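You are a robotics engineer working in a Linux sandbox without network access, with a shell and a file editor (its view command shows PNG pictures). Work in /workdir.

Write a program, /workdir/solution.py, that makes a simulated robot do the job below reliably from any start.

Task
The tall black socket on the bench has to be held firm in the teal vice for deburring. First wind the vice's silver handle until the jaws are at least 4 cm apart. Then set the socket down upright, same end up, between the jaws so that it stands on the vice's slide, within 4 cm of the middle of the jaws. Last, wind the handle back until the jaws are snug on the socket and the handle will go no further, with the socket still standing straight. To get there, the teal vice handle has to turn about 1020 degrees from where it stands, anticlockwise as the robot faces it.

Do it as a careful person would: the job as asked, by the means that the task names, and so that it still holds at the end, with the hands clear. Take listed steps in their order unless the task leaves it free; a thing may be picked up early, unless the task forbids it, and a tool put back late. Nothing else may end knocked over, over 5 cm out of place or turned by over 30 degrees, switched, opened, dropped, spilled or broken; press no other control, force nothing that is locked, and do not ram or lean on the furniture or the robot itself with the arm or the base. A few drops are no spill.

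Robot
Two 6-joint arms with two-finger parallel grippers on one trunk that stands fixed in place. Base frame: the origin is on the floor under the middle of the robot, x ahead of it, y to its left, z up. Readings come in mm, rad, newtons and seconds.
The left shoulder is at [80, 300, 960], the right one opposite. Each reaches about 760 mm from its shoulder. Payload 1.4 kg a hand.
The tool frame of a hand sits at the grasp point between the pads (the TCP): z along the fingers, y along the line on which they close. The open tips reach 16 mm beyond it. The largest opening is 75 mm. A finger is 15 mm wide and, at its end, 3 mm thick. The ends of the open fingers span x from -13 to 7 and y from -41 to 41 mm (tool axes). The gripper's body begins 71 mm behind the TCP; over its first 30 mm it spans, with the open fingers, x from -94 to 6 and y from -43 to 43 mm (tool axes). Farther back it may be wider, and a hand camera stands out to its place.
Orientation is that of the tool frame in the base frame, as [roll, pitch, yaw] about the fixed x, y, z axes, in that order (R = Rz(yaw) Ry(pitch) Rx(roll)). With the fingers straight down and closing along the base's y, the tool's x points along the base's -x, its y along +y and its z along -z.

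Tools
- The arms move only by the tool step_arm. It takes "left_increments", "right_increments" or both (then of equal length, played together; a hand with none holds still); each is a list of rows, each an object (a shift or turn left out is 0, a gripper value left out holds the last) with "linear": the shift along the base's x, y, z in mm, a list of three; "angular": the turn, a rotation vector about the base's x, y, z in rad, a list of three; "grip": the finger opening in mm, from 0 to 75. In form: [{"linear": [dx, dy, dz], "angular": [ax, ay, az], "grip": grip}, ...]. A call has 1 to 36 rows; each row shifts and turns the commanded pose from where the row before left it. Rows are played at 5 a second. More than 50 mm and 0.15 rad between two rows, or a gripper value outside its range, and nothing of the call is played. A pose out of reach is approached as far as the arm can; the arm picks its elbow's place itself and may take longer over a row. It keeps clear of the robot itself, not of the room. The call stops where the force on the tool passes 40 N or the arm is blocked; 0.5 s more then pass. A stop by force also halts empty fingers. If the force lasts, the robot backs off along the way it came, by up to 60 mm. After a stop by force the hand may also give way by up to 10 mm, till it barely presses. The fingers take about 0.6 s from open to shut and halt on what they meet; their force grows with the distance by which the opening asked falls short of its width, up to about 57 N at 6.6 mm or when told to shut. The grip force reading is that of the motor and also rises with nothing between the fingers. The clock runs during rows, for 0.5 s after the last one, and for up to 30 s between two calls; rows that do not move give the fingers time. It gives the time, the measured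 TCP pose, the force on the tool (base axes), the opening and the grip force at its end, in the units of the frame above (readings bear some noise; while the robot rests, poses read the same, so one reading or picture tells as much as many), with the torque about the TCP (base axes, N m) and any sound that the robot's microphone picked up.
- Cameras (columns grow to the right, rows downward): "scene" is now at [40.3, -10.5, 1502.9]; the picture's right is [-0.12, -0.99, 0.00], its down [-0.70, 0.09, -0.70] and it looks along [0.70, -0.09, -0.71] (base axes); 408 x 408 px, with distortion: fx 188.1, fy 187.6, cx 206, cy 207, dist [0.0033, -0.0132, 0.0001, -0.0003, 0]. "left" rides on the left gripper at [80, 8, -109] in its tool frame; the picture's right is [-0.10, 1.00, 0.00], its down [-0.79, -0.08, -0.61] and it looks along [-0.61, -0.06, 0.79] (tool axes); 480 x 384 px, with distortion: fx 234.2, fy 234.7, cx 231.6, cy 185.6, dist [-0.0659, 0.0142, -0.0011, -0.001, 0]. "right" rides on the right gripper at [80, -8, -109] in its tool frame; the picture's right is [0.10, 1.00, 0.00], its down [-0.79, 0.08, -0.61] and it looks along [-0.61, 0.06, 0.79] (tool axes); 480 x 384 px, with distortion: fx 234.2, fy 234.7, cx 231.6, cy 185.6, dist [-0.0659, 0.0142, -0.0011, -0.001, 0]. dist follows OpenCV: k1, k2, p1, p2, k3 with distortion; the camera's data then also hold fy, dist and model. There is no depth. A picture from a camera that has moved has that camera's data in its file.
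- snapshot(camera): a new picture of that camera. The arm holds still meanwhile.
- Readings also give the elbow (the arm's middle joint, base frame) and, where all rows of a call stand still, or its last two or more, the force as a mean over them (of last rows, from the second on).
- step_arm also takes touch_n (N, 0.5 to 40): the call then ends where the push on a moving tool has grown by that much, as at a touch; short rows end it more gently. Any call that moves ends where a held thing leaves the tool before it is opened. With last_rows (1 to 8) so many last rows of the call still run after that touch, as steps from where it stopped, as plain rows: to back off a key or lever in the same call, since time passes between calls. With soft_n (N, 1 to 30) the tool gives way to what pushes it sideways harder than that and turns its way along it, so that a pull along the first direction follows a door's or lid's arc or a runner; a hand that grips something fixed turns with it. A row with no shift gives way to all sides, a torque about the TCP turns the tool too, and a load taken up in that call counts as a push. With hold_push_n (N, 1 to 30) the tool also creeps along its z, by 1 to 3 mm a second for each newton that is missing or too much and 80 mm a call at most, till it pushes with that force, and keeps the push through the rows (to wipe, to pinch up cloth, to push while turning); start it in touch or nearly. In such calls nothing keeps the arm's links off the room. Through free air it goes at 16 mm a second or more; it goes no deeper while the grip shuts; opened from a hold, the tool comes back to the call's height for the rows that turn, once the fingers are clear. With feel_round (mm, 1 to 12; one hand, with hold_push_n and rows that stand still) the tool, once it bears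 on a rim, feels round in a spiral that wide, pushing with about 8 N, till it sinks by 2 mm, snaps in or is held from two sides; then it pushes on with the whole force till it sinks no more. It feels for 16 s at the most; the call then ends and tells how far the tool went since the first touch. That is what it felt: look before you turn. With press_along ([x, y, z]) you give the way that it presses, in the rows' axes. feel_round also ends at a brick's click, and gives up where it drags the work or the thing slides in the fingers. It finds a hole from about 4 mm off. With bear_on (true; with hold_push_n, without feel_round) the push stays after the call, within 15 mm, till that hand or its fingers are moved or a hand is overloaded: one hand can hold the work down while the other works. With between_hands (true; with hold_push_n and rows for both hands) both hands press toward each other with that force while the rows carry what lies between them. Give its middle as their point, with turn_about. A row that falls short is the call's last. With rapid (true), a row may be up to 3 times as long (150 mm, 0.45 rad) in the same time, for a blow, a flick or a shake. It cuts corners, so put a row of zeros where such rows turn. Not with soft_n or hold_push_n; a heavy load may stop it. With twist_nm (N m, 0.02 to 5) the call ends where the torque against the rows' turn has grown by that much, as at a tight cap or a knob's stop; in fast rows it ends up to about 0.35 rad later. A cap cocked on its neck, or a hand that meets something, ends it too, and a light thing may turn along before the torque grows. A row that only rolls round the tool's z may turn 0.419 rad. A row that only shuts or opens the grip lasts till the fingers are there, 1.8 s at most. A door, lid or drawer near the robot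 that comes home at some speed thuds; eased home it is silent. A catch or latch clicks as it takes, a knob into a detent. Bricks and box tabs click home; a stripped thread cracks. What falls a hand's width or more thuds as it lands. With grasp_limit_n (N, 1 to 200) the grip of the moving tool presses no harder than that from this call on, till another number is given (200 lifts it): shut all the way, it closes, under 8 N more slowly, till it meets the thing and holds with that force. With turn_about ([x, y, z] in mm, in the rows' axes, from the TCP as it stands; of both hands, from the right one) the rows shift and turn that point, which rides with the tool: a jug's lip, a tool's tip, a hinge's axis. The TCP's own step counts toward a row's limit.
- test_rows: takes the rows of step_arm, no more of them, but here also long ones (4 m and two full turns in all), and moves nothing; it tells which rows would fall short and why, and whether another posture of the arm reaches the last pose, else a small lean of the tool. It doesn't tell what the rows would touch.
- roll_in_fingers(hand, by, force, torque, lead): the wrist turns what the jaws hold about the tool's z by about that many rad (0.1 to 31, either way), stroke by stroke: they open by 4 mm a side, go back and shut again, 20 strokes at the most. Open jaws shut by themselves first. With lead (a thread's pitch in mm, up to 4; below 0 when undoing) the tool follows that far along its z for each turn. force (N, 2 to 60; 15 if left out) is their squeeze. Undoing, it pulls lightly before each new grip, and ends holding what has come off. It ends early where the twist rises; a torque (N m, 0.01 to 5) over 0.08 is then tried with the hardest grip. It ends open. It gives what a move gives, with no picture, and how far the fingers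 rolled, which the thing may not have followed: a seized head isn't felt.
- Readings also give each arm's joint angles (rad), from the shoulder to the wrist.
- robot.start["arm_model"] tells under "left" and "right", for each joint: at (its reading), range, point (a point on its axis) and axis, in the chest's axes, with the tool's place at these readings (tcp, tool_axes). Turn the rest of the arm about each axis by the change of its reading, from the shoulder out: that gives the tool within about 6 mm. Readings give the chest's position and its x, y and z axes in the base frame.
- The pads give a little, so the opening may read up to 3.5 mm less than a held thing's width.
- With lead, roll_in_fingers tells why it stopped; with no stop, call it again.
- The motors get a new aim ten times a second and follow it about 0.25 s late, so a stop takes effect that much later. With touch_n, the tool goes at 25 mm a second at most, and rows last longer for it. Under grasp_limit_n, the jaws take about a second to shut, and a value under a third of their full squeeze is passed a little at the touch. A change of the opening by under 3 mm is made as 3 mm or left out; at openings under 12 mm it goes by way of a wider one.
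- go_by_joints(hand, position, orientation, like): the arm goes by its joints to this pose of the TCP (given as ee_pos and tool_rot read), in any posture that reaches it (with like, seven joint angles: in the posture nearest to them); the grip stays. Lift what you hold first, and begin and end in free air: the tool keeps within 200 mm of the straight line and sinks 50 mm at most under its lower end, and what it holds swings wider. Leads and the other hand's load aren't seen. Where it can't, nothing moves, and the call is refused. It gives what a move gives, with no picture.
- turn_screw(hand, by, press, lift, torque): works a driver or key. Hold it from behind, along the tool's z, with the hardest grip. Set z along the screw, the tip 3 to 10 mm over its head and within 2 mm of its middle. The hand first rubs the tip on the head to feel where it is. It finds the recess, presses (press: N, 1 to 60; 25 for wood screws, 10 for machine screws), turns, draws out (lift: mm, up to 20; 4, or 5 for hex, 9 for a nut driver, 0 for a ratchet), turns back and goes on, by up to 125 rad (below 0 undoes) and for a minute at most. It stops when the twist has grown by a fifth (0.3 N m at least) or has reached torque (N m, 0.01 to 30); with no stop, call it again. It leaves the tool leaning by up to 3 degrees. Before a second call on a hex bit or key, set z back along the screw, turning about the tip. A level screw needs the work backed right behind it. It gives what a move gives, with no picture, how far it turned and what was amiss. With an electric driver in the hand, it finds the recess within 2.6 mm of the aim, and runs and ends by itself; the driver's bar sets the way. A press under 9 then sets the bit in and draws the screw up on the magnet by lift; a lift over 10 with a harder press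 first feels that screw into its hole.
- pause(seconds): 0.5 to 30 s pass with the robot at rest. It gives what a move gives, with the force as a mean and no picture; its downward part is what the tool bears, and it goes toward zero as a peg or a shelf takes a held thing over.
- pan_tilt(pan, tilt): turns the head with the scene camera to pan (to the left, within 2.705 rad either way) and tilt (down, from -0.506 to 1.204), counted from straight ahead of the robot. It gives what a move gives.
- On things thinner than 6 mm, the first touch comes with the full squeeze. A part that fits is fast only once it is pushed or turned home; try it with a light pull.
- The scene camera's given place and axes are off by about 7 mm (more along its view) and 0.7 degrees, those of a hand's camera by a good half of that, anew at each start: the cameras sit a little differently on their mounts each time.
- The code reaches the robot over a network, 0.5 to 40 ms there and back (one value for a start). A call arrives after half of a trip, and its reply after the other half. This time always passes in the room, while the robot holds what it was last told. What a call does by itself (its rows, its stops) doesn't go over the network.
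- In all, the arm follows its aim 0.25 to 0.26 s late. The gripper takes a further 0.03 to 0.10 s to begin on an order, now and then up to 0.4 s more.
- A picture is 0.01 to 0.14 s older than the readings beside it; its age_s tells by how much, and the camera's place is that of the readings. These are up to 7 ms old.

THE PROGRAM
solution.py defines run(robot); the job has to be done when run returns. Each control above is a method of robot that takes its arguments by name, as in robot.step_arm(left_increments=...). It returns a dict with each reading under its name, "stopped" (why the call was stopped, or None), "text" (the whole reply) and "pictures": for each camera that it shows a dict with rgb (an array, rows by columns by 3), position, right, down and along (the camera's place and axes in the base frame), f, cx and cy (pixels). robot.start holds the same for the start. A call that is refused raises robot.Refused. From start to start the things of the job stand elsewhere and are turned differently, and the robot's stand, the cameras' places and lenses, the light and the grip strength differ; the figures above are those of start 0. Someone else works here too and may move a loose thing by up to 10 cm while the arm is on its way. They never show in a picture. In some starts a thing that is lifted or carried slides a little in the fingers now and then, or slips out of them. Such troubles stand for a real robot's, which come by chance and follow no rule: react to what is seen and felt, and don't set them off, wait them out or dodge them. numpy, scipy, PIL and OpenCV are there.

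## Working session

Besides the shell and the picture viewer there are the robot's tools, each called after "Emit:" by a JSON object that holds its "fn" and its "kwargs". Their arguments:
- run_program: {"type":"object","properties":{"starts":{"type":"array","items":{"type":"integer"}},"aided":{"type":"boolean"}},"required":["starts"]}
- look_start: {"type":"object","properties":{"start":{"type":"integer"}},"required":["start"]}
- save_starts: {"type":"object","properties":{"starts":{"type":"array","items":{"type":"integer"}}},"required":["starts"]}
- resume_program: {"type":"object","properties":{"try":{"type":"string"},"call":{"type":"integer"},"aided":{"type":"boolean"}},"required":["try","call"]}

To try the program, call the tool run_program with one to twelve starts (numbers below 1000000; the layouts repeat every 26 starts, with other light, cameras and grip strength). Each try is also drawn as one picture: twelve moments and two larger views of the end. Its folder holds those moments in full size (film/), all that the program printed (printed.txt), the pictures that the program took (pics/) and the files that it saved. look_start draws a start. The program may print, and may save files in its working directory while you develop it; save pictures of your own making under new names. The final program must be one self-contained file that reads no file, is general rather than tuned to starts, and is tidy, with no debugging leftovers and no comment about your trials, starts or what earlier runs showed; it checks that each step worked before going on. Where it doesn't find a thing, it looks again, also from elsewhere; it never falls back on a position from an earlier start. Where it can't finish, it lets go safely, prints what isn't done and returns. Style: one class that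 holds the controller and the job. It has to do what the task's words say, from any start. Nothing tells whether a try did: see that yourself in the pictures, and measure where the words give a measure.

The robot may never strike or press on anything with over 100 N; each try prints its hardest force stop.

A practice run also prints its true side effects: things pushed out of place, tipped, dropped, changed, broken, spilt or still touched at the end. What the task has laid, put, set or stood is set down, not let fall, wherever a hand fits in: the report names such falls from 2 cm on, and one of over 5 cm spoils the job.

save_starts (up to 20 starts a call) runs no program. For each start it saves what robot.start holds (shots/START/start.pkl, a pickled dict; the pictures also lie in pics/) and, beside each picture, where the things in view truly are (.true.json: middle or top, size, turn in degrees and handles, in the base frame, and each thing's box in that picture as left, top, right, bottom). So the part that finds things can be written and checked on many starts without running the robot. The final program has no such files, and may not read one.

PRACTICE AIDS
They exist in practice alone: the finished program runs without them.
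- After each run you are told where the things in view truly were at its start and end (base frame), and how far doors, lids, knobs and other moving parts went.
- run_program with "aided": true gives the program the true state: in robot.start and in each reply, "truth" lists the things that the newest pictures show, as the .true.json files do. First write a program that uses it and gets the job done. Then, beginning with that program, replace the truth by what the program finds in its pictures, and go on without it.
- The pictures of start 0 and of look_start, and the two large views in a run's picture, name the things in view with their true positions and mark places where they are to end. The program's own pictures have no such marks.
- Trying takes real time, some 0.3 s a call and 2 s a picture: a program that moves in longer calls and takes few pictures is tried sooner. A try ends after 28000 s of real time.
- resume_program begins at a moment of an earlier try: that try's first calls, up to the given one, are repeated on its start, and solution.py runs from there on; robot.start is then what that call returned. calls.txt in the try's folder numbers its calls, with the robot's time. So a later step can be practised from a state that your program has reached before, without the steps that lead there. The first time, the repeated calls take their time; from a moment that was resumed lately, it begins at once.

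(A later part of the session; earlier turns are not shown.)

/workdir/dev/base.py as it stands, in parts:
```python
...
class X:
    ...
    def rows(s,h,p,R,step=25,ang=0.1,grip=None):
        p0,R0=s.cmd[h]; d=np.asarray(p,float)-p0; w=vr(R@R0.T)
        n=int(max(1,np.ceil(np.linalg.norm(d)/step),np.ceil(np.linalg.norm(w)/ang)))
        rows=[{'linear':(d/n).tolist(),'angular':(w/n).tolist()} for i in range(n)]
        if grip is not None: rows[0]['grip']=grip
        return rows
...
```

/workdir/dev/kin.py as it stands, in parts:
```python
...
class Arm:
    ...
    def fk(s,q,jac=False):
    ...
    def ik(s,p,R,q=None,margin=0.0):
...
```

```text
truly, parts that move: teal vice handle turns from 0 (shut) to 2880 (open) degrees: 1620 at the start, 1620 to 1620 on the way, 1620 at the end; teal vice jaw slides from 0 (shut) to 48 (open) mm: 27 at the start, 27 to 27 on the way, 27 at the end
 0.1, -6.5] T [0.08, -0.15, 0.0] g 33.2 49.7 None
   S lift1 [([594.0, -154.0, 879.0], 7)] 33.2 None []
carry right t 13.9 p [ 599.4 -153.1  955.6] dp [-11.8  -2.2 -38.6] dR [-1.33  5.74 -0.14] q [ 0.26  0.45  1.69 -0.04  1.56 -0.01] F [-0.9, 0.3, -5.7] T [0.08, -0.09, 0.02] g 33.2 50.0 None
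   S carry [([595.0, -154.0, 929.0], 7)] 33.2 None []
carry right t 15.5 p [ 602.6 -152.5 1008.5] dp [ -8.6  -1.6 -40.7] dR [-1.41  6.01 -0.21] q [ 0.26  0.42  1.52  0.17  1.56 -0.01] F [-0.3, -0.7, -6.3] T [0.05, -0.06, 0.0] g 33.2 50.3 None
   S carry [([598.0, -153.0, 982.0], 7)] 33.2 None []
carry right t 16.8 p [ 599.7 -103.2 1023.6] dp [-11.5  -2.3 -25.6] dR [-1.68  4.38  0.4 ] q [0.37 0.45 1.43 0.2  1.65 0.03] F [-6.2, -2.7, -4.9] T [0.01, -0.07, 0.1] g 33.2 49.5 None
   S carry [([596.0, -104.0, 998.0], 5)] 33.2 None []
carry right t 18.1 p [ 600.6  -64.  1021.4] dp [-10.6  -3.1 -27.8] dR [-2.02  4.33  0.47] q [0.45 0.52 1.33 0.23 1.72 0.07] F [-5.6, -2.2, -4.5] T [0.08, -0.06, 0.05] g 33.2 50.4 None
   S carry [([597.0, -65.0, 995.0], 6)] 33.2 None []
carry right t 19.5 p [ 602.6 -103.2 1008.6] dp [ -8.6  -2.3 -40.6] dR [-2.28  6.18 -0.38] q [0.37 0.49 1.41 0.21 1.67 0.04] F [1.7, 0.4, -3.2] T [0.0, 0.02, -0.05] g 33.2 49.9 None
   S carry [([598.0, -104.0, 982.0], 7)] 33.2 None []
carry right t 20.8 p [ 602.8 -154.4 1011.5] dp [ -8.4  -3.5 -37.7] dR [-1.61  6.14 -0.57] q [ 0.26  0.42  1.5   0.19  1.57 -0.01] F [2.8, 0.7, -1.9] T [-0.02, 0.07, -0.05] g 33.2 50.0 None
   S carry [([598.0, -155.0, 985.0], 7)] 33.2 None []
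carry right t 22.4 p [ 601.  -154.8  975.6] dp [-10.2  -3.9 -18.6] dR [-1.14  4.36 -0.51] q [ 0.26  0.43  1.67 -0.01  1.57 -0.01] F [-0.3, -0.6, -0.3] T [0.04, 0.06, -0.09] g 33.2 50.2 None
   S carry [([597.0, -155.0, 950.0], 5)] 33.2 None []
carry right t 23.7 p [ 598.8 -155.5  921.1] dp [-12.4  -4.6 -23.1] dR [-1.24  4.93 -0.52] q [ 0.26  0.5   1.78 -0.19  1.57 -0.01] F [0.9, 0.2, -2.8] T [-0.03, 0.07, -0.07] g 33.2 50.3 None
   S carry [([595.0, -156.0, 895.0], 6)] 33.2 None []
down right t 25.1 p [ 609.7 -152.5  902.9] dp [-1.5 -1.6  3.7] dR [-0.07  0.68 -0.45] q [ 0.26  0.56  1.84 -0.38  1.57 -0.  ] F [0.0, 0.5, 2.8] T [0.0, 0.11, -0.07] g 33.2 50.1 None
   S down [([608.0, -152.0, 878.0], 1)] 33.2 None []
open right t 26.4 p [ 610.2 -151.9  903.5] dp [-1.  -1.   4.3] dR [-0.03  0.39 -0.38] q [ 0.26  0.56  1.84 -0.39  1.57 -0.01] F [0.0, 0.5, 1.5] T [-0.02, 0.13, -0.03] g 60.2 0.1 None
   S open [([607.0, -153.0, 877.0], 0)] 60.2 None []

start 8: the program ran to its end; ended at 25 s after 22 calls; force stops 0; side effects: none; picture: runs/008_start8/film.png
truly, at the start (base frame, mm): teal vice handle middle [633.0, 20.0, 915.0], turned to 1620.0 degrees (shut 0.0, open 2880.0); impact socket middle [710.0, -200.0, 877.0], turned -90.0 degrees; teal vice jaws top [729.0, 20.0, 937.0], turned -90.0 degrees; socket middle [700.0, 201.0, 859.0], turned -90.0 degrees; teal vice jaw middle [722.0, 20.0, 930.0], slid to 27.0 (shut 0.0, open 48.0); moving half of the red hose pliers middle [547.0, 716.0, 936.0], turned to 0.0 degrees (shut 0.0, open 30.0)
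truly, at the end (base frame, mm): teal vice handle middle [633.0, 20.0, 915.0], turned to 1620.0 degrees (shut 0.0, open 2880.0); impact socket middle [706.0, -205.0, 877.0], turned -91.0 degrees; teal vice jaws top [729.0, 20.0, 937.0], turned -90.0 degrees; teal vice jaw middle [722.0, 20.0, 930.0], slid to 27.0 (shut 0.0, open 48.0); socket middle [700.0, 201.0, 859.0], turned -90.0 degrees; rail anvil middle [1020.0, -332.0, 915.0], turned -90.0 degrees; moving half of the red hose pliers middle [547.0, 716.0, 936.0], turned to 0.0 degrees (shut 0.0, open 30.0)
truly, parts that move: teal vice handle turns from 0 (shut) to 2880 (open) degrees: 1620 at the start, 1620 to 1620 on the way, 1620 at the end; teal vice jaw slides from 0 (shut) to 48 (open) mm: 27 at the start, 27 to 27 on the way, 27 at the end; moving half of the red hose pliers turns from 0 (shut) to 30 (open) degrees: 0 at the start, 0 to 0 on the way, 0 at the end
-0.7, 0.0, -6.5] T [0.02, -0.13, -0.04] g 33.2 51.1 None
   S lift1 [([698.0, -202.0, 879.0], 4)] 33.2 None []
carry right t 13.3 p [ 699.1 -201.7  944.3] dp [-10.4  -1.7 -49.4] dR [-0.9   6.69 -0.07] q [ 0.15  0.83  1.11  0.18  1.57 -0.  ] F [-0.9, 0.6, -5.6] T [0.01, -0.04, -0.02] g 33.2 51.4 None
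   S carry [([695.0, -203.0, 916.0], 7)] 33.2 None []
carry right t 14.8 p [ 701.7 -200.9 1000.2] dp [ -7.8  -0.9 -48.5] dR [-0.89  6.63 -0.13] q [ 0.15  0.84  0.87  0.41  1.57 -0.  ] F [-0.8, 0.3, -5.9] T [-0.01, -0.05, 0.0] g 33.2 52.0 None
   S carry [([697.0, -202.0, 972.0], 7)] 33.2 None []
carry right t 16.1 p [ 700.1 -151.1 1017.7] dp [ -9.4  -1.1 -31. ] dR [-1.23  5.12  0.56] q [0.24 0.88 0.74 0.47 1.64 0.03] F [-9.1, -2.0, -6.2] T [-0.04, -0.01, 0.05] g 33.2 51.5 None
   S carry [([699.0, -150.0, 987.0], 5)] 33.2 None []
carry right t 17.4 p [ 701.5 -112.3 1018.2] dp [ -8.   -2.3 -30.5] dR [-1.58  4.94  0.59] q [0.31 1.   0.52 0.58 1.71 0.06] F [-8.7, -2.2, -6.8] T [-0.01, -0.06, 0.02] g 33.2 51.1 None
   S carry [([706.0, -109.0, 983.0], 6)] 33.2 None []
carry right t 18.7 p [ 701.5 -152.7 1000.2] dp [ -8.   -2.7 -48.5] dR [-1.6   6.98 -0.39] q [0.25 0.92 0.72 0.49 1.66 0.04] F [9.4, 2.0, -1.1] T [-0.03, 0.08, -0.06] g 33.2 51.0 None
   S carry [([700.0, -153.0, 968.0], 7)] 33.2 None []
carry right t 20.0 p [ 702.6 -203.9 1005.6] dp [ -6.9  -3.9 -43.1] dR [-0.94  6.56 -0.63] q [0.15 0.84 0.84 0.43 1.58 0.  ] F [12.7, 2.0, -0.4] T [-0.04, 0.07, -0.07] g 33.2 51.1 None
   S carry [([699.0, -207.0, 977.0], 7)] 33.2 None []
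carry right t 21.5 p [ 699.2 -203.8  958.2] dp [-10.3  -3.8 -35.5] dR [-0.77  5.84 -0.52] q [0.15 0.81 1.1  0.2  1.58 0.  ] F [5.5, 1.0, -1.8] T [-0.05, 0.07, -0.04] g 33.2 51.2 None
   S carry [([696.0, -207.0, 930.0], 6)] 33.2 None []
carry right t 22.8 p [ 697.7 -204.   921.1] dp [-11.8  -4.  -22.6] dR [-0.61  4.82 -0.64] q [0.15 0.82 1.24 0.02 1.57 0.  ] F [0.0, 1.2, -1.1] T [-0.03, 0.1, -0.06] g 33.2 51.5 None
   S carry [([695.0, -207.0, 894.0], 5)] 33.2 None []
down right t 24.1 p [ 707.3 -202.1  902.4] dp [-2.2 -2.1  3.7] dR [ 0.02  0.68 -0.52] q [ 0.15  0.86  1.31 -0.15  1.57  0.  ] F [-1.2, -0.2, 1.6] T [-0.03, 0.14, -0.04] g 33.2 51.2 None
   S down [([707.0, -205.0, 878.0], 1)] 33.2 None []
open right t 25.4 p [ 707.8 -201.8  902.2] dp [-1.7 -1.8  3.5] dR [ 0.04  0.57 -0.52] q [ 0.15  0.86  1.31 -0.16  1.57  0.  ] F [-3.5, -0.7, 1.1] T [-0.03, 0.1, -0.06] g 60.2 0.1 None
   S open [([706.0, -205.0, 877.0], 0)] 60.2 None []

start 9: the program ran to its end; ended at 25 s after 21 calls; force stops 0; side effects: none; picture: runs/008_start9/film.png
truly, at the start (base frame, mm): teal vice handle middle [533.0, 20.0, 915.0], turned to 1620.0 degrees (shut 0.0, open 2880.0); impact socket middle [610.0, -200.0, 877.0], turned -90.0 degrees; teal vice jaws top [630.0, 20.0, 937.0], turned -90.0 degrees; socket middle [600.0, 201.0, 859.0], turned -90.0 degrees; teal vice jaw middle [622.0, 20.0, 930.0], slid to 27.0 (shut 0.0, open 48.0); moving half of the red hose pliers middle [447.0, 716.0, 936.0], turned to 0.0 degrees (shut 0.0, open 30.0)
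truly, at the end (base frame, mm): teal vice handle middle [533.0, 20.0, 915.0], turned to 1620.0 degrees (shut 0.0, open 2880.0); impact socket middle [608.0, -203.0, 877.0], turned -90.0 degrees; teal vice jaws top [630.0, 20.0, 937.0], turned -90.0 degrees; teal vice jaw middle [622.0, 20.0, 930.0], slid to 27.0 (shut 0.0, open 48.0); socket middle [600.0, 201.0, 859.0], turned -90.0 degrees; rail anvil middle [920.0, -332.0, 915.0], turned -90.0 degrees
truly, parts that move: teal vice handle turns from 0 (shut) to 2880 (open) degrees: 1620 at the start, 1620 to 1620 on the way, 1620 at the end; teal vice jaw slides from 0 (shut) to 48 (open) mm: 27 at the start, 27 to 27 on the way, 27 at the end; moving half of the red hose pliers turns from 0 (shut) to 30 (open) degrees: 0 at the start, 0 to 0 on the way, 0 at the end
 [-0.4, 0.0, -6.2] T [0.04, -0.14, -0.04] g 33.2 54.6 None
   S lift1 [([594.0, -203.0, 879.0], 7)] 33.2 None []
carry right t 12.9 p [ 598.5 -202.   958.1] dp [-11.8  -1.7 -37.7] dR [-0.87  5.71 -0.06] q [ 0.18  0.41  1.75 -0.05  1.57  0.  ] F [0.3, -0.2, -4.9] T [0.08, -0.12, -0.03] g 33.2 54.6 None
   S carry [([596.0, -203.0, 931.0], 7)] 33.2 None []
carry right t 14.4 p [ 601.2 -202.5 1011.5] dp [ -9.1  -2.2 -39.3] dR [-0.87  6.01 -0.08] q [0.18 0.37 1.58 0.16 1.57 0.  ] F [-0.2, 1.5, -5.5] T [0.05, -0.08, -0.01] g 33.2 55.4 None
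   S carry [([598.0, -203.0, 984.0], 7)] 33.2 None []
carry right t 15.8 p [ 599.6 -153.2 1027. ] dp [-10.7  -2.9 -23.8] dR [-1.08  4.04  0.66] q [0.29 0.38 1.52 0.17 1.66 0.04] F [-5.3, -1.6, -4.5] T [0.03, -0.11, 0.04] g 33.2 54.9 None
   S carry [([598.0, -156.0, 1000.0], 5)] 33.2 None []
carry right t 17.1 p [ 597.4 -115.1 1022. ] dp [-12.9  -4.8 -28.8] dR [-1.65  4.56  0.76] q [0.37 0.43 1.46 0.19 1.73 0.07] F [-4.6, -2.8, -5.0] T [0.04, -0.07, 0.04] g 33.2 55.6 None
   S carry [([596.0, -119.0, 995.0], 6)] 33.2 None []
carry right t 18.4 p [ 602.  -153.3 1013.6] dp [ -8.3  -3.  -37.2] dR [-1.57  5.99 -0.28] q [0.29 0.42 1.5  0.19 1.67 0.05] F [5.8, 2.7, -2.2] T [0.04, 0.01, -0.05] g 33.2 54.9 None
   S carry [([600.0, -156.0, 986.0], 7)] 33.2 None []
carry right t 19.7 p [ 603.7 -202.  1014.8] dp [ -6.6  -1.7 -36. ] dR [-1.04  6.21 -0.4 ] q [0.18 0.38 1.55 0.18 1.57 0.  ] F [5.6, 1.5, -1.9] T [0.0, 0.02, -0.07] g 33.2 54.4 None
   S carry [([601.0, -204.0, 987.0], 7)] 33.2 None []
carry right t 21.2 p [ 598.5 -202.   974.2] dp [-11.8  -1.7 -21.6] dR [-0.69  4.76 -0.29] q [ 0.18  0.38  1.73 -0.03  1.57  0.  ] F [1.9, 0.5, -1.1] T [0.03, 0.06, -0.03] g 33.2 54.7 None
   S carry [([596.0, -205.0, 947.0], 6)] 33.2 None []
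carry right t 22.6 p [ 596.6 -202.5  924.7] dp [-13.7  -2.2 -21.1] dR [-0.69  4.76 -0.29] q [ 0.18  0.45  1.85 -0.21  1.57  0.  ] F [1.2, 0.5, -0.8] T [0.05, 0.07, -0.03] g 33.2 55.6 None
   S carry [([595.0, -205.0, 898.0], 6)] 33.2 None []
down right t 23.9 p [ 608.7 -200.9  903.2] dp [-1.6 -0.6  2.4] dR [ 0.14  0.42 -0.24] q [ 0.18  0.52  1.9  -0.41  1.57  0.  ] F [0.5, 0.6, 1.7] T [0.04, 0.12, -0.01] g 33.2 54.5 None
   S down [([609.0, -202.0, 878.0], 2)] 33.2 None []
open right t 25.2 p [ 610.1 -200.7  905.1] dp [-0.2 -0.4  4.3] dR [ 0.34 -0.3  -0.2 ] q [ 0.18  0.52  1.9  -0.43  1.57  0.  ] F [0.5, -0.1, 2.5] T [-0.02, 0.11, -0.05] g 60.2 0.1 None
   S open [([608.0, -203.0, 877.0], 0)] 60.2 None []

start 10: the program ran to its end; ended at 25 s after 21 calls; force stops 0; side effects: none; picture: runs/008_start10/film.png
truly, at the start (base frame, mm): teal vice handle middle [583.0, 70.0, 915.0], turned to 1620.0 degrees (shut 0.0, open 2880.0); impact socket middle [660.0, -150.0, 877.0], turned -90.0 degrees; teal vice jaws top [680.0, 70.0, 937.0], turned -90.0 degrees; socket middle [650.0, 251.0, 859.0], turned -90.0 degrees; teal vice jaw middle [672.0, 70.0, 930.0], slid to 27.0 (shut 0.0, open 48.0)
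truly, at the end (base frame, mm): teal vice handle middle [583.0, 70.0, 915.0], turned to 1620.0 degrees (shut 0.0, open 2880.0); impact socket middle [660.0, -155.0, 877.0], turned -90.0 degrees; teal vice jaws top [680.0, 70.0, 937.0], turned -90.0 degrees; teal vice jaw middle [672.0, 70.0, 930.0], slid to 27.0 (shut 0.0, open 48.0); socket middle [650.0, 251.0, 859.0], turned -90.0 degrees; rail anvil middle [970.0, -282.0, 915.0], turned -90.0 degrees
truly, parts that move: teal vice handle turns from 0 (shut) to 2880 (open) degrees: 1620 at the start, 1620 to 1620 on the way, 1620 at the end; teal vice jaw slides from 0 (shut) to 48 (open) mm: 27 at the start, 27 to 27 on the way, 27 at the end
  1.56  0.  ] F [0.5, 0.8, -5.8] T [0.04, -0.16, -0.05] g 33.0 50.0 None
   S lift1 [([649.0, -153.0, 879.0], 6)] 33.0 None []
carry right t 12.3 p [ 649.3 -151.3  949.5] dp [-11.5  -0.9 -43.3] dR [-1.28  5.75 -0.06] q [0.25 0.65 1.41 0.06 1.56 0.  ] F [0.2, 0.8, -4.6] T [0.04, -0.12, -0.01] g 33.0 50.1 None
   S carry [([648.0, -153.0, 923.0], 7)] 33.0 None []
carry right t 13.8 p [ 653.3 -150.8 1006. ] dp [ -7.5  -0.4 -41.8] dR [-1.22  5.53 -0.  ] q [0.24 0.63 1.21 0.27 1.56 0.  ] F [0.3, 0.3, -5.8] T [0.04, -0.08, -0.03] g 33.0 50.2 None
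   S carry [([652.0, -152.0, 980.0], 7)] 33.0 None []
carry right t 15.1 p [ 651.5 -101.8 1023.6] dp [ -9.3  -1.4 -24.2] dR [-1.28  3.86  0.55] q [0.34 0.67 1.1  0.31 1.64 0.03] F [-6.8, -2.0, -5.6] T [0.04, -0.12, 0.05] g 33.0 49.8 None
   S carry [([652.0, -106.0, 998.0], 5)] 33.0 None []
carry right t 16.4 p [ 652.2  -63.  1022.4] dp [ -8.6  -2.6 -25.4] dR [-1.64  4.    0.56] q [0.41 0.75 0.96 0.37 1.71 0.07] F [-4.3, -2.7, -4.5] T [0.02, -0.11, 0.09] g 33.0 50.0 None
   S carry [([651.0, -70.0, 996.0], 6)] 33.0 None []
carry right t 17.7 p [ 653.2 -103.5 1002.5] dp [ -7.6  -3.1 -45.3] dR [-2.02  6.39 -0.28] q [0.34 0.71 1.08 0.34 1.66 0.04] F [8.6, 2.8, -0.7] T [0.0, 0.07, -0.07] g 33.0 50.1 None
   S carry [([652.0, -108.0, 976.0], 8)] 33.0 None []
carry right t 19.1 p [ 654.  -153.2 1008. ] dp [ -6.8  -2.8 -39.8] dR [-1.38  6.02 -0.56] q [0.24 0.63 1.19 0.29 1.57 0.  ] F [6.7, 2.5, -1.5] T [-0.01, 0.0, -0.07] g 33.0 50.0 None
   S carry [([653.0, -157.0, 982.0], 7)] 33.0 None []
carry right t 20.6 p [ 651.7 -153.6  958.6] dp [ -9.1  -3.2 -34.2] dR [-1.19  5.48 -0.46] q [0.24 0.64 1.38 0.08 1.57 0.  ] F [5.6, 1.8, -2.2] T [0.03, 0.03, -0.01] g 33.0 49.6 None
   S carry [([650.0, -157.0, 933.0], 7)] 33.0 None []
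carry right t 21.9 p [ 650.4 -153.3  923.9] dp [-10.4  -2.9 -18.9] dR [-0.84  4.09 -0.46] q [ 0.24  0.67  1.5  -0.09  1.57  0.  ] F [1.1, -0.9, -0.8] T [0.02, 0.02, -0.05] g 33.0 49.7 None
   S carry [([649.0, -157.0, 899.0], 5)] 33.0 None []
down right t 23.2 p [ 659.4 -151.2  901.9] dp [-1.4 -0.8  4.1] dR [ 0.09  0.31 -0.45] q [ 0.24  0.72  1.56 -0.27  1.57  0.  ] F [0.3, -0.6, 2.2] T [-0.01, 0.14, -0.09] g 33.0 50.1 None
   S down [([660.0, -155.0, 878.0], 2)] 33.0 None []
open right t 24.5 p [ 660.2 -151.   903. ] dp [-0.6 -0.6  5.2] dR [ 0.25 -0.12 -0.29] q [ 0.24  0.72  1.56 -0.28  1.57  0.  ] F [1.3, 0.0, 1.3] T [-0.01, 0.16, -0.07] g 60.2 0.0 None
   S open [([660.0, -155.0, 877.0], 0)] 60.2 None []

start 11: the program ran to its end; ended at 25 s after 21 calls; force stops 0; side effects: none; picture: runs/008_start11/film.png
truly, at the start (base frame, mm): teal vice handle middle [533.0, 120.0, 915.0], turned to 1620.0 degrees (shut 0.0, open 2880.0); impact socket middle [610.0, -100.0, 877.0], turned -90.0 degrees; socket middle [600.0, 301.0, 859.0], turned -90.0 degrees; teal vice jaw middle [622.0, 120.0, 930.0], slid to 27.0 (shut 0.0, open 48.0)
truly, at the end (base frame, mm): teal vice handle middle [533.0, 120.0, 915.0], turned to 1620.0 degrees (shut 0.0, open 2880.0); impact socket middle [607.0, -98.0, 877.0], turned -87.0 degrees; teal vice jaws top [630.0, 120.0, 937.0], turned -90.0 degrees; socket middle [600.0, 301.0, 859.0], turned -90.0 degrees; teal vice jaw middle [622.0, 120.0, 930.0], slid to 27.0 (shut 0.0, open 48.0); rail anvil middle [920.0, -232.0, 915.0], turned -90.0 degrees
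truly, parts that move: teal vice handle turns from 0 (shut) to 2880 (open) degrees: 1620 at the start, 1620 to 1620 on the way, 1620 at the end; teal vice jaw slides from 0 (shut) to 48 (open) mm: 27 at the start, 27 to 27 on the way, 27 at the end
, -5.7] T [-0.01, -0.14, -0.03] g 33.4 49.4 None
   S lift1 [([595.0, -103.0, 879.0], 7)] 33.4 None []
carry right t 12.8 p [ 599.5 -103.8  954.8] dp [-10.7  -3.5 -40.2] dR [-2.43  5.74  0.03] q [ 0.35  0.51  1.6   0.    1.57 -0.01] F [-0.3, -0.7, -6.0] T [0.06, -0.06, 0.01] g 33.4 49.5 None
   S carry [([595.0, -103.0, 927.0], 8)] 33.4 None []
carry right t 14.3 p [ 602.3 -102.6 1008.2] dp [ -7.9  -2.3 -41.8] dR [-2.5   5.84 -0.02] q [ 0.35  0.48  1.43  0.2   1.57 -0.01] F [0.0, 0.4, -5.0] T [0.0, -0.05, -0.04] g 33.4 48.9 None
   S carry [([598.0, -102.0, 980.0], 8)] 33.4 None []
carry right t 15.6 p [ 599.6  -52.4 1024.9] dp [-10.6  -2.1 -25.1] dR [-2.33  4.3   0.69] q [0.45 0.53 1.3  0.25 1.65 0.03] F [-6.0, -2.9, -5.2] T [0.01, -0.09, 0.08] g 33.4 49.4 None
   S carry [([595.0, -50.0, 997.0], 7)] 33.4 None []
carry right t 17.0 p [ 600.2  -15.1 1022.6] dp [-10.   -4.8 -27.4] dR [-2.63  4.37  0.63] q [0.52 0.62 1.18 0.3  1.71 0.06] F [-6.4, -3.9, -4.2] T [0.01, -0.08, 0.04] g 33.4 50.1 None
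   S carry [([596.0, -13.0, 994.0], 7)] 33.4 None []
carry right t 18.3 p [ 602.2  -54.5 1007.5] dp [ -8.   -4.2 -42.5] dR [-2.97  6.27 -0.24] q [0.45 0.57 1.29 0.27 1.66 0.04] F [6.8, 3.5, -1.0] T [-0.04, 0.1, -0.07] g 33.4 49.8 None
   S carry [([597.0, -53.0, 979.0], 9)] 33.4 None []
carry right t 19.6 p [ 603.3 -104.8 1012.3] dp [ -6.9  -4.5 -37.7] dR [-2.27  6.24 -0.49] q [ 0.35  0.48  1.4   0.23  1.57 -0.  ] F [5.0, 1.9, -1.2] T [-0.03, 0.08, -0.06] g 33.4 49.5 None
   S carry [([598.0, -103.0, 984.0], 9)] 33.4 None []
carry right t 21.2 p [ 601.  -104.8  974.3] dp [ -9.2  -4.5 -20.7] dR [-1.63  4.64 -0.27] q [ 0.35  0.48  1.58  0.02  1.57 -0.  ] F [-1.4, -0.7, -1.0] T [-0.01, 0.05, -0.04] g 33.4 49.5 None
   S carry [([597.0, -103.0, 947.0], 7)] 33.4 None []
carry right t 22.5 p [ 598.6 -105.4  920.8] dp [-11.6  -5.1 -24.2] dR [-1.81  5.12 -0.27] q [ 0.35  0.55  1.7  -0.15  1.57 -0.  ] F [0.2, 0.2, -1.3] T [-0.04, 0.12, -0.05] g 33.4 49.8 None
   S carry [([594.0, -104.0, 893.0], 7)] 33.4 None []
down right t 23.9 p [ 609.8 -101.5  904.3] dp [-0.4 -1.2  4.3] dR [-0.26  0.81 -0.26] q [ 0.35  0.61  1.75 -0.34  1.57 -0.  ] F [-0.1, -0.3, 2.2] T [-0.04, 0.12, -0.05] g 33.4 49.7 None
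   S down [([608.0, -99.0, 878.0], 3)] 33.4 None []
open right t 25.2 p [ 612.1 -100.8  907.6] dp [ 1.9 -0.5  7.6] dR [ 0.15 -0.44 -0.36] q [ 0.35  0.61  1.75 -0.37  1.57 -0.  ] F [1.1, -0.1, 1.3] T [0.0, 0.1, -0.06] g 60.4 0.0 None
   S open [([607.0, -98.0, 877.0], 0)] 60.4 None []

start 12: the program ran to its end; ended at 27 s after 22 calls; force stops 0; side effects: none; picture: runs/008_start12/film.png
truly, at the start (base frame, mm): teal vice handle middle [583.0, 120.0, 915.0], turned to 1620.0 degrees (shut 0.0, open 2880.0); impact socket middle [660.0, -100.0, 877.0], turned -90.0 degrees; socket middle [650.0, 301.0, 859.0], turned -90.0 degrees; teal vice jaw middle [672.0, 120.0, 930.0], slid to 27.0 (shut 0.0, open 48.0)
truly, at the end (base frame, mm): teal vice handle middle [583.0, 120.0, 915.0], turned to 1620.0 degrees (shut 0.0, open 2880.0); impact socket middle [652.0, -97.0, 877.0], turned -89.0 degrees; teal vice jaws top [680.0, 120.0, 937.0], turned -90.0 degrees; teal vice jaw middle [672.0, 120.0, 930.0], slid to 27.0 (shut 0.0, open 48.0); socket middle [650.0, 301.0, 859.0], turned -90.0 degrees; rail anvil middle [970.0, -232.0, 915.0], turned -90.0 degrees
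truly, parts that move: teal vice handle turns from 0 (shut) to 2880 (open) degrees: 1620 at the start, 1620 to 1620 on the way, 1620 at the end; teal vice jaw slides from 0 (shut) to 48 (open) mm: 27 at the start, 27 to 27 on the way, 27 at the end
1  1.57 -0.01] F [0.0, -0.6, -6.3] T [0.03, -0.16, 0.0] g 33.2 49.9 None
   S lift1 [([645.0, -103.0, 879.0], 5)] 33.2 None []
carry right t 14.0 p [ 647.6 -100.5  947.2] dp [-11.9  -3.6 -45.6] dR [-2.39  6.    0.09] q [ 0.33  0.7   1.32  0.09  1.57 -0.01] F [-1.4, 0.0, -5.3] T [0.02, -0.07, 0.02] g 33.2 50.1 None
   S carry [([642.0, -101.0, 921.0], 7)] 33.2 None []
carry right t 15.6 p [ 652.7  -99.4 1002.9] dp [ -6.8  -2.5 -44.9] dR [-2.41  6.06 -0.02] q [ 0.33  0.7   1.1   0.31  1.57 -0.01] F [0.6, -0.2, -5.0] T [0.01, -0.09, 0.03] g 33.2 49.9 None
   S carry [([647.0, -99.0, 976.0], 7)] 33.2 None []
carry right t 16.9 p [ 650.5  -47.6 1020.3] dp [ -9.   -0.7 -27.5] dR [-2.    4.31  0.76] q [0.42 0.77 0.94 0.38 1.64 0.03] F [-7.6, -4.0, -5.4] T [0.04, -0.08, 0.09] g 33.2 50.1 None
   S carry [([644.0, -45.0, 994.0], 5)] 33.2 None []
carry right t 18.3 p [ 651.    -8.2 1019.1] dp [ -8.5  -1.3 -28.7] dR [-2.37  4.36  0.72] q [0.49 0.89 0.72 0.48 1.71 0.06] F [-7.1, -4.3, -5.1] T [0.03, -0.05, 0.08] g 33.2 49.7 None
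   S carry [([645.0, -7.0, 993.0], 5)] 33.2 None []
carry right t 19.6 p [652.3 -51.5 998.1] dp [ -7.2  -4.6 -49.7] dR [-3.06  6.8  -0.39] q [0.42 0.81 0.93 0.4  1.66 0.04] F [6.7, 3.4, -2.1] T [-0.02, 0.05, -0.06] g 33.2 49.9 None
   S carry [([645.0, -51.0, 971.0], 8)] 33.2 None []
carry right t 21.0 p [ 652.3 -101.1 1007.2] dp [ -7.2  -4.2 -40.6] dR [-2.27  6.23 -0.57] q [0.33 0.7  1.09 0.33 1.58 0.  ] F [8.0, 3.4, -1.4] T [-0.06, 0.05, -0.05] g 33.2 50.0 None
   S carry [([646.0, -101.0, 981.0], 7)] 33.2 None []
carry right t 22.5 p [ 648.4 -102.   959. ] dp [-11.1  -5.1 -33.8] dR [-1.94  5.49 -0.42] q [0.33 0.69 1.31 0.11 1.58 0.  ] F [4.3, 2.9, -1.8] T [-0.06, 0.06, -0.08] g 33.2 49.8 None
   S carry [([643.0, -101.0, 933.0], 6)] 33.2 None []
carry right t 23.9 p [ 648.1 -101.4  921.2] dp [-11.4  -4.5 -21.6] dR [-1.62  4.57 -0.42] q [ 0.33  0.72  1.42 -0.06  1.58  0.  ] F [0.9, 0.1, -1.2] T [0.01, 0.1, -0.06] g 33.2 49.7 None
   S carry [([643.0, -101.0, 896.0], 5)] 33.2 None []
down right t 25.2 p [656.2 -97.8 902. ] dp [-3.3 -0.9  4.2] dR [-0.31  0.66 -0.36] q [ 0.33  0.76  1.49 -0.24  1.58  0.  ] F [-0.3, -0.4, 2.3] T [-0.06, 0.14, 0.0] g 33.2 49.8 None
   S down [([653.0, -97.0, 878.0], 2)] 33.2 None []
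open right t 26.6 p [657.1 -97.3 903.4] dp [-2.4 -0.4  5.6] dR [-0.11  0.31 -0.2 ] q [ 0.33  0.76  1.49 -0.24  1.57  0.  ] F [-1.6, -1.2, 1.0] T [-0.06, 0.13, -0.03] g 60.2 0.0 None
   S open [([652.0, -97.0, 877.0], 0)] 60.2 None []
```

```bash
cd /workdir && cat > dev/t17.py <<'E'
from util import *
np.set_printoptions(precision=1)
for f in sorted(glob.glob('runs/008_*/log.pkl')):
    st,log=pickle.load(open(f,'rb')); A=Arm(st,'right'); h='right'
    qp=np.array(st['right_joint angles'])[J]; rows=[]; held=False; sg=np.zeros(6)
    for n,tag,k,r,c in log:
        if n!='step_arm': continue
        if any('reach' in x for x in r): break
        q=np.array(r['right_joint angles'])[J]; qc,e=A.ik(*c[h],q)
        d=q-qp; qp=q; sg=np.where(np.abs(d)>.01,np.sign(d),0)
        p,R,Jm,_=A.fk(q,True); z=[t for t in r['truth'] if t['name']=='impact socket'][0]['centre'][2]
        if e>.5 or (r['right_grip_width']<40 and z<882): continue
        tau=Jm[2]/1000*(r['right_grip_width']<40)
        rows.append((qc-q,sg,tau))
    E,S,T=map(np.array,zip(*rows)); out=[]
    for j in range(6):
        m=S[:,j]!=0; X=np.c_[S[m,j],T[m,j]*3,np.ones(m.sum())]; lam=np.diag([1e-3,1e-2,.3])
        x=np.linalg.solve(X.T@X+lam,X.T@E[m,j]); out.append(np.r_[x*1000,np.std(X@x-E[m,j])*1000])
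    out=np.array(out); print(f[9:17],'band',out[:,0],'c',out[1:4,1],'off',out[:,2],'sd',out[:,3])
    if 'start3/' in f:
        for r in rows: print('     ',r[0]*1000,r[1],r[2][1:4]*3)
E
python3 dev/t17.py
```

```text
start0/l band [ 4.7 13.7  9.5  8.3  8.9  4.4] c [17.7 14.4 79.2] off [-2.2  3.3 -5.9  0.3 -2.7 -0.5] sd [0.  4.3 7.3 3.5 0.  0. ]
start1/l band [ 2.  13.3  9.1  7.6  7.8  4.3] c [16.5 23.2 68.1] off [-0.2 -0.3 -2.1  0.2  0.5 -0.6] sd [0.  0.7 2.9 2.2 0.  0. ]
start10/ band [ 1.3 15.8 11.4 11.5  7.5  4.1] c [11.3 16.  86.6] off [ 0.5 -1.6 -2.4  4.3  0.8 -0.7] sd [2.  3.5 2.4 2.6 1.6 1. ]
start11/ band [ 0.5 13.7  9.3 10.8  8.   6.8] c [ 13.4   9.2 114.7] off [ 0.5 -3.5 -0.2  1.3  1.7  2.1] sd [2.4 3.4 4.6 3.  2.5 2.5]
start12/ band [-2.3 15.3  7.  10.1  7.2  3.9] c [16.1  9.4 98.2] off [ 0.1  3.8 -7.  -1.6  1.7  0.4] sd [1.8 3.8 5.2 3.7 3.  1.9]
start3/l band [ 1.2 12.5  9.  11.   8.6  5. ] c [16.7 10.4 85.5] off [  0.2   3.4  -0.4 -10.2   0.4   0.1] sd [1.  4.  3.9 3.9 2.7 1.8]
      [  1.3  -0.4   5.7 -15.9   4.3   1.8] [ 1. -1.  1. -1.  1.  1.] [-0. -0. -0.]
      [ -1.9  11.2  -0.8 -27.   -9.2  -5. ] [-1.  1. -1. -1. -1. -1.] [-0. -0. -0.]
      [ -1.9  16.1 -16.7  12.1  -5.2  -3. ] [ 0.  1. -1.  0.  0.  0.] [-0. -0. -0.]
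      [-2.  13.1 -8.  -0.6 -6.3 -3.8] [ 0.  1. -1.  1.  0.  0.] [-0. -0. -0.]
      [ -0.  -37.2 -20.3 -46.   -1.3  -0.9] [ 0. -1. -1.  1.  0.  0.] [-1.6 -1.3 -0.6]
      [ -0.  -36.5 -27.5 -42.5  -1.3  -0.9] [ 0. -1. -1.  1.  0.  0.] [-1.6 -1.3 -0.6]
      [  0.1  -4.3 -23.7 -47.3  10.6   6.1] [ 1.  1. -1.  1.  1.  1.] [-1.6 -1.3 -0.6]
      [  2.9 -10.8 -22.4 -51.4  13.4   7.2] [ 1.  1. -1.  1.  1.  1.] [-1.7 -1.3 -0.6]
      [ -0.9 -37.4  -7.7 -66.4  -5.4  -5.9] [-1. -1.  1. -1. -1. -1.] [-1.6 -1.3 -0.5]
      [ -0.  -40.5  -4.5 -63.5  -9.3  -3.9] [-1. -1.  1. -1. -1. -1.] [-1.6 -1.3 -0.6]
      [  2.   -7.2  -1.4 -70.9  -2.3  -3.9] [ 0.  0.  1. -1.  0.  0.] [-1.6 -1.3 -0.6]
      [  2.  -10.5  -2.6 -75.4  -4.3  -3.9] [ 0.  1.  1. -1.  0.  0.] [-1.6 -1.2 -0.6]
      [ -0.   18.1   7.8 -30.4  -4.3  -1.9] [0. 0. 0. 0. 0. 0.] [-0. -0. -0.]
start4/l band [2.3 9.1 5.2 8.3 9.  5.9] c [19.7  4.4 95.7] off [ 1.9  6.  -3.8 -1.1  2.7  0.8] sd [ 1.5 11.1  7.5  5.6  1.8  1.8]
start5/l band [ 1.2 14.9 11.2 12.2  8.   3.8] c [13.3 11.9 96.4] off [ 1.  -1.7 -3.2  1.1  1.6  0.4] sd [1.6 3.3 3.8 3.3 0.9 0.9]
start6/l band [ 1.3 13.6  6.   6.4  5.7  5.3] c [ 13.7  10.7 111.8] off [-0.3 -1.4 -2.7 -1.1  0.5 -1.4] sd [1.4 3.2 3.6 3.  2.4 1.4]
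start7/l band [ 0.6 13.6  9.3 11.2  7.7  4. ] c [13.1 16.2 89.3] off [-1.2 -0.8  0.7 -4.2 -0.5 -1.4] sd [2.  3.3 3.1 1.7 1.1 0.9]
start8/l band [ 1.  10.8  9.4  9.3  7.1  4.6] c [16.1 16.6 97.7] off [ 1.1 -0.9  0.6  0.4  1.2 -0.3] sd [1.4 8.6 5.6 3.1 1.7 1.1]
start9/l band [ 2.3 14.8 10.8 11.4  8.3  5.9] c [ 9.6 18.3 92.2] off [ 1.7 -3.2 -0.3  0.8  2.5 -0.3] sd [1.2 6.  8.4 4.2 3.4 0.5]
```

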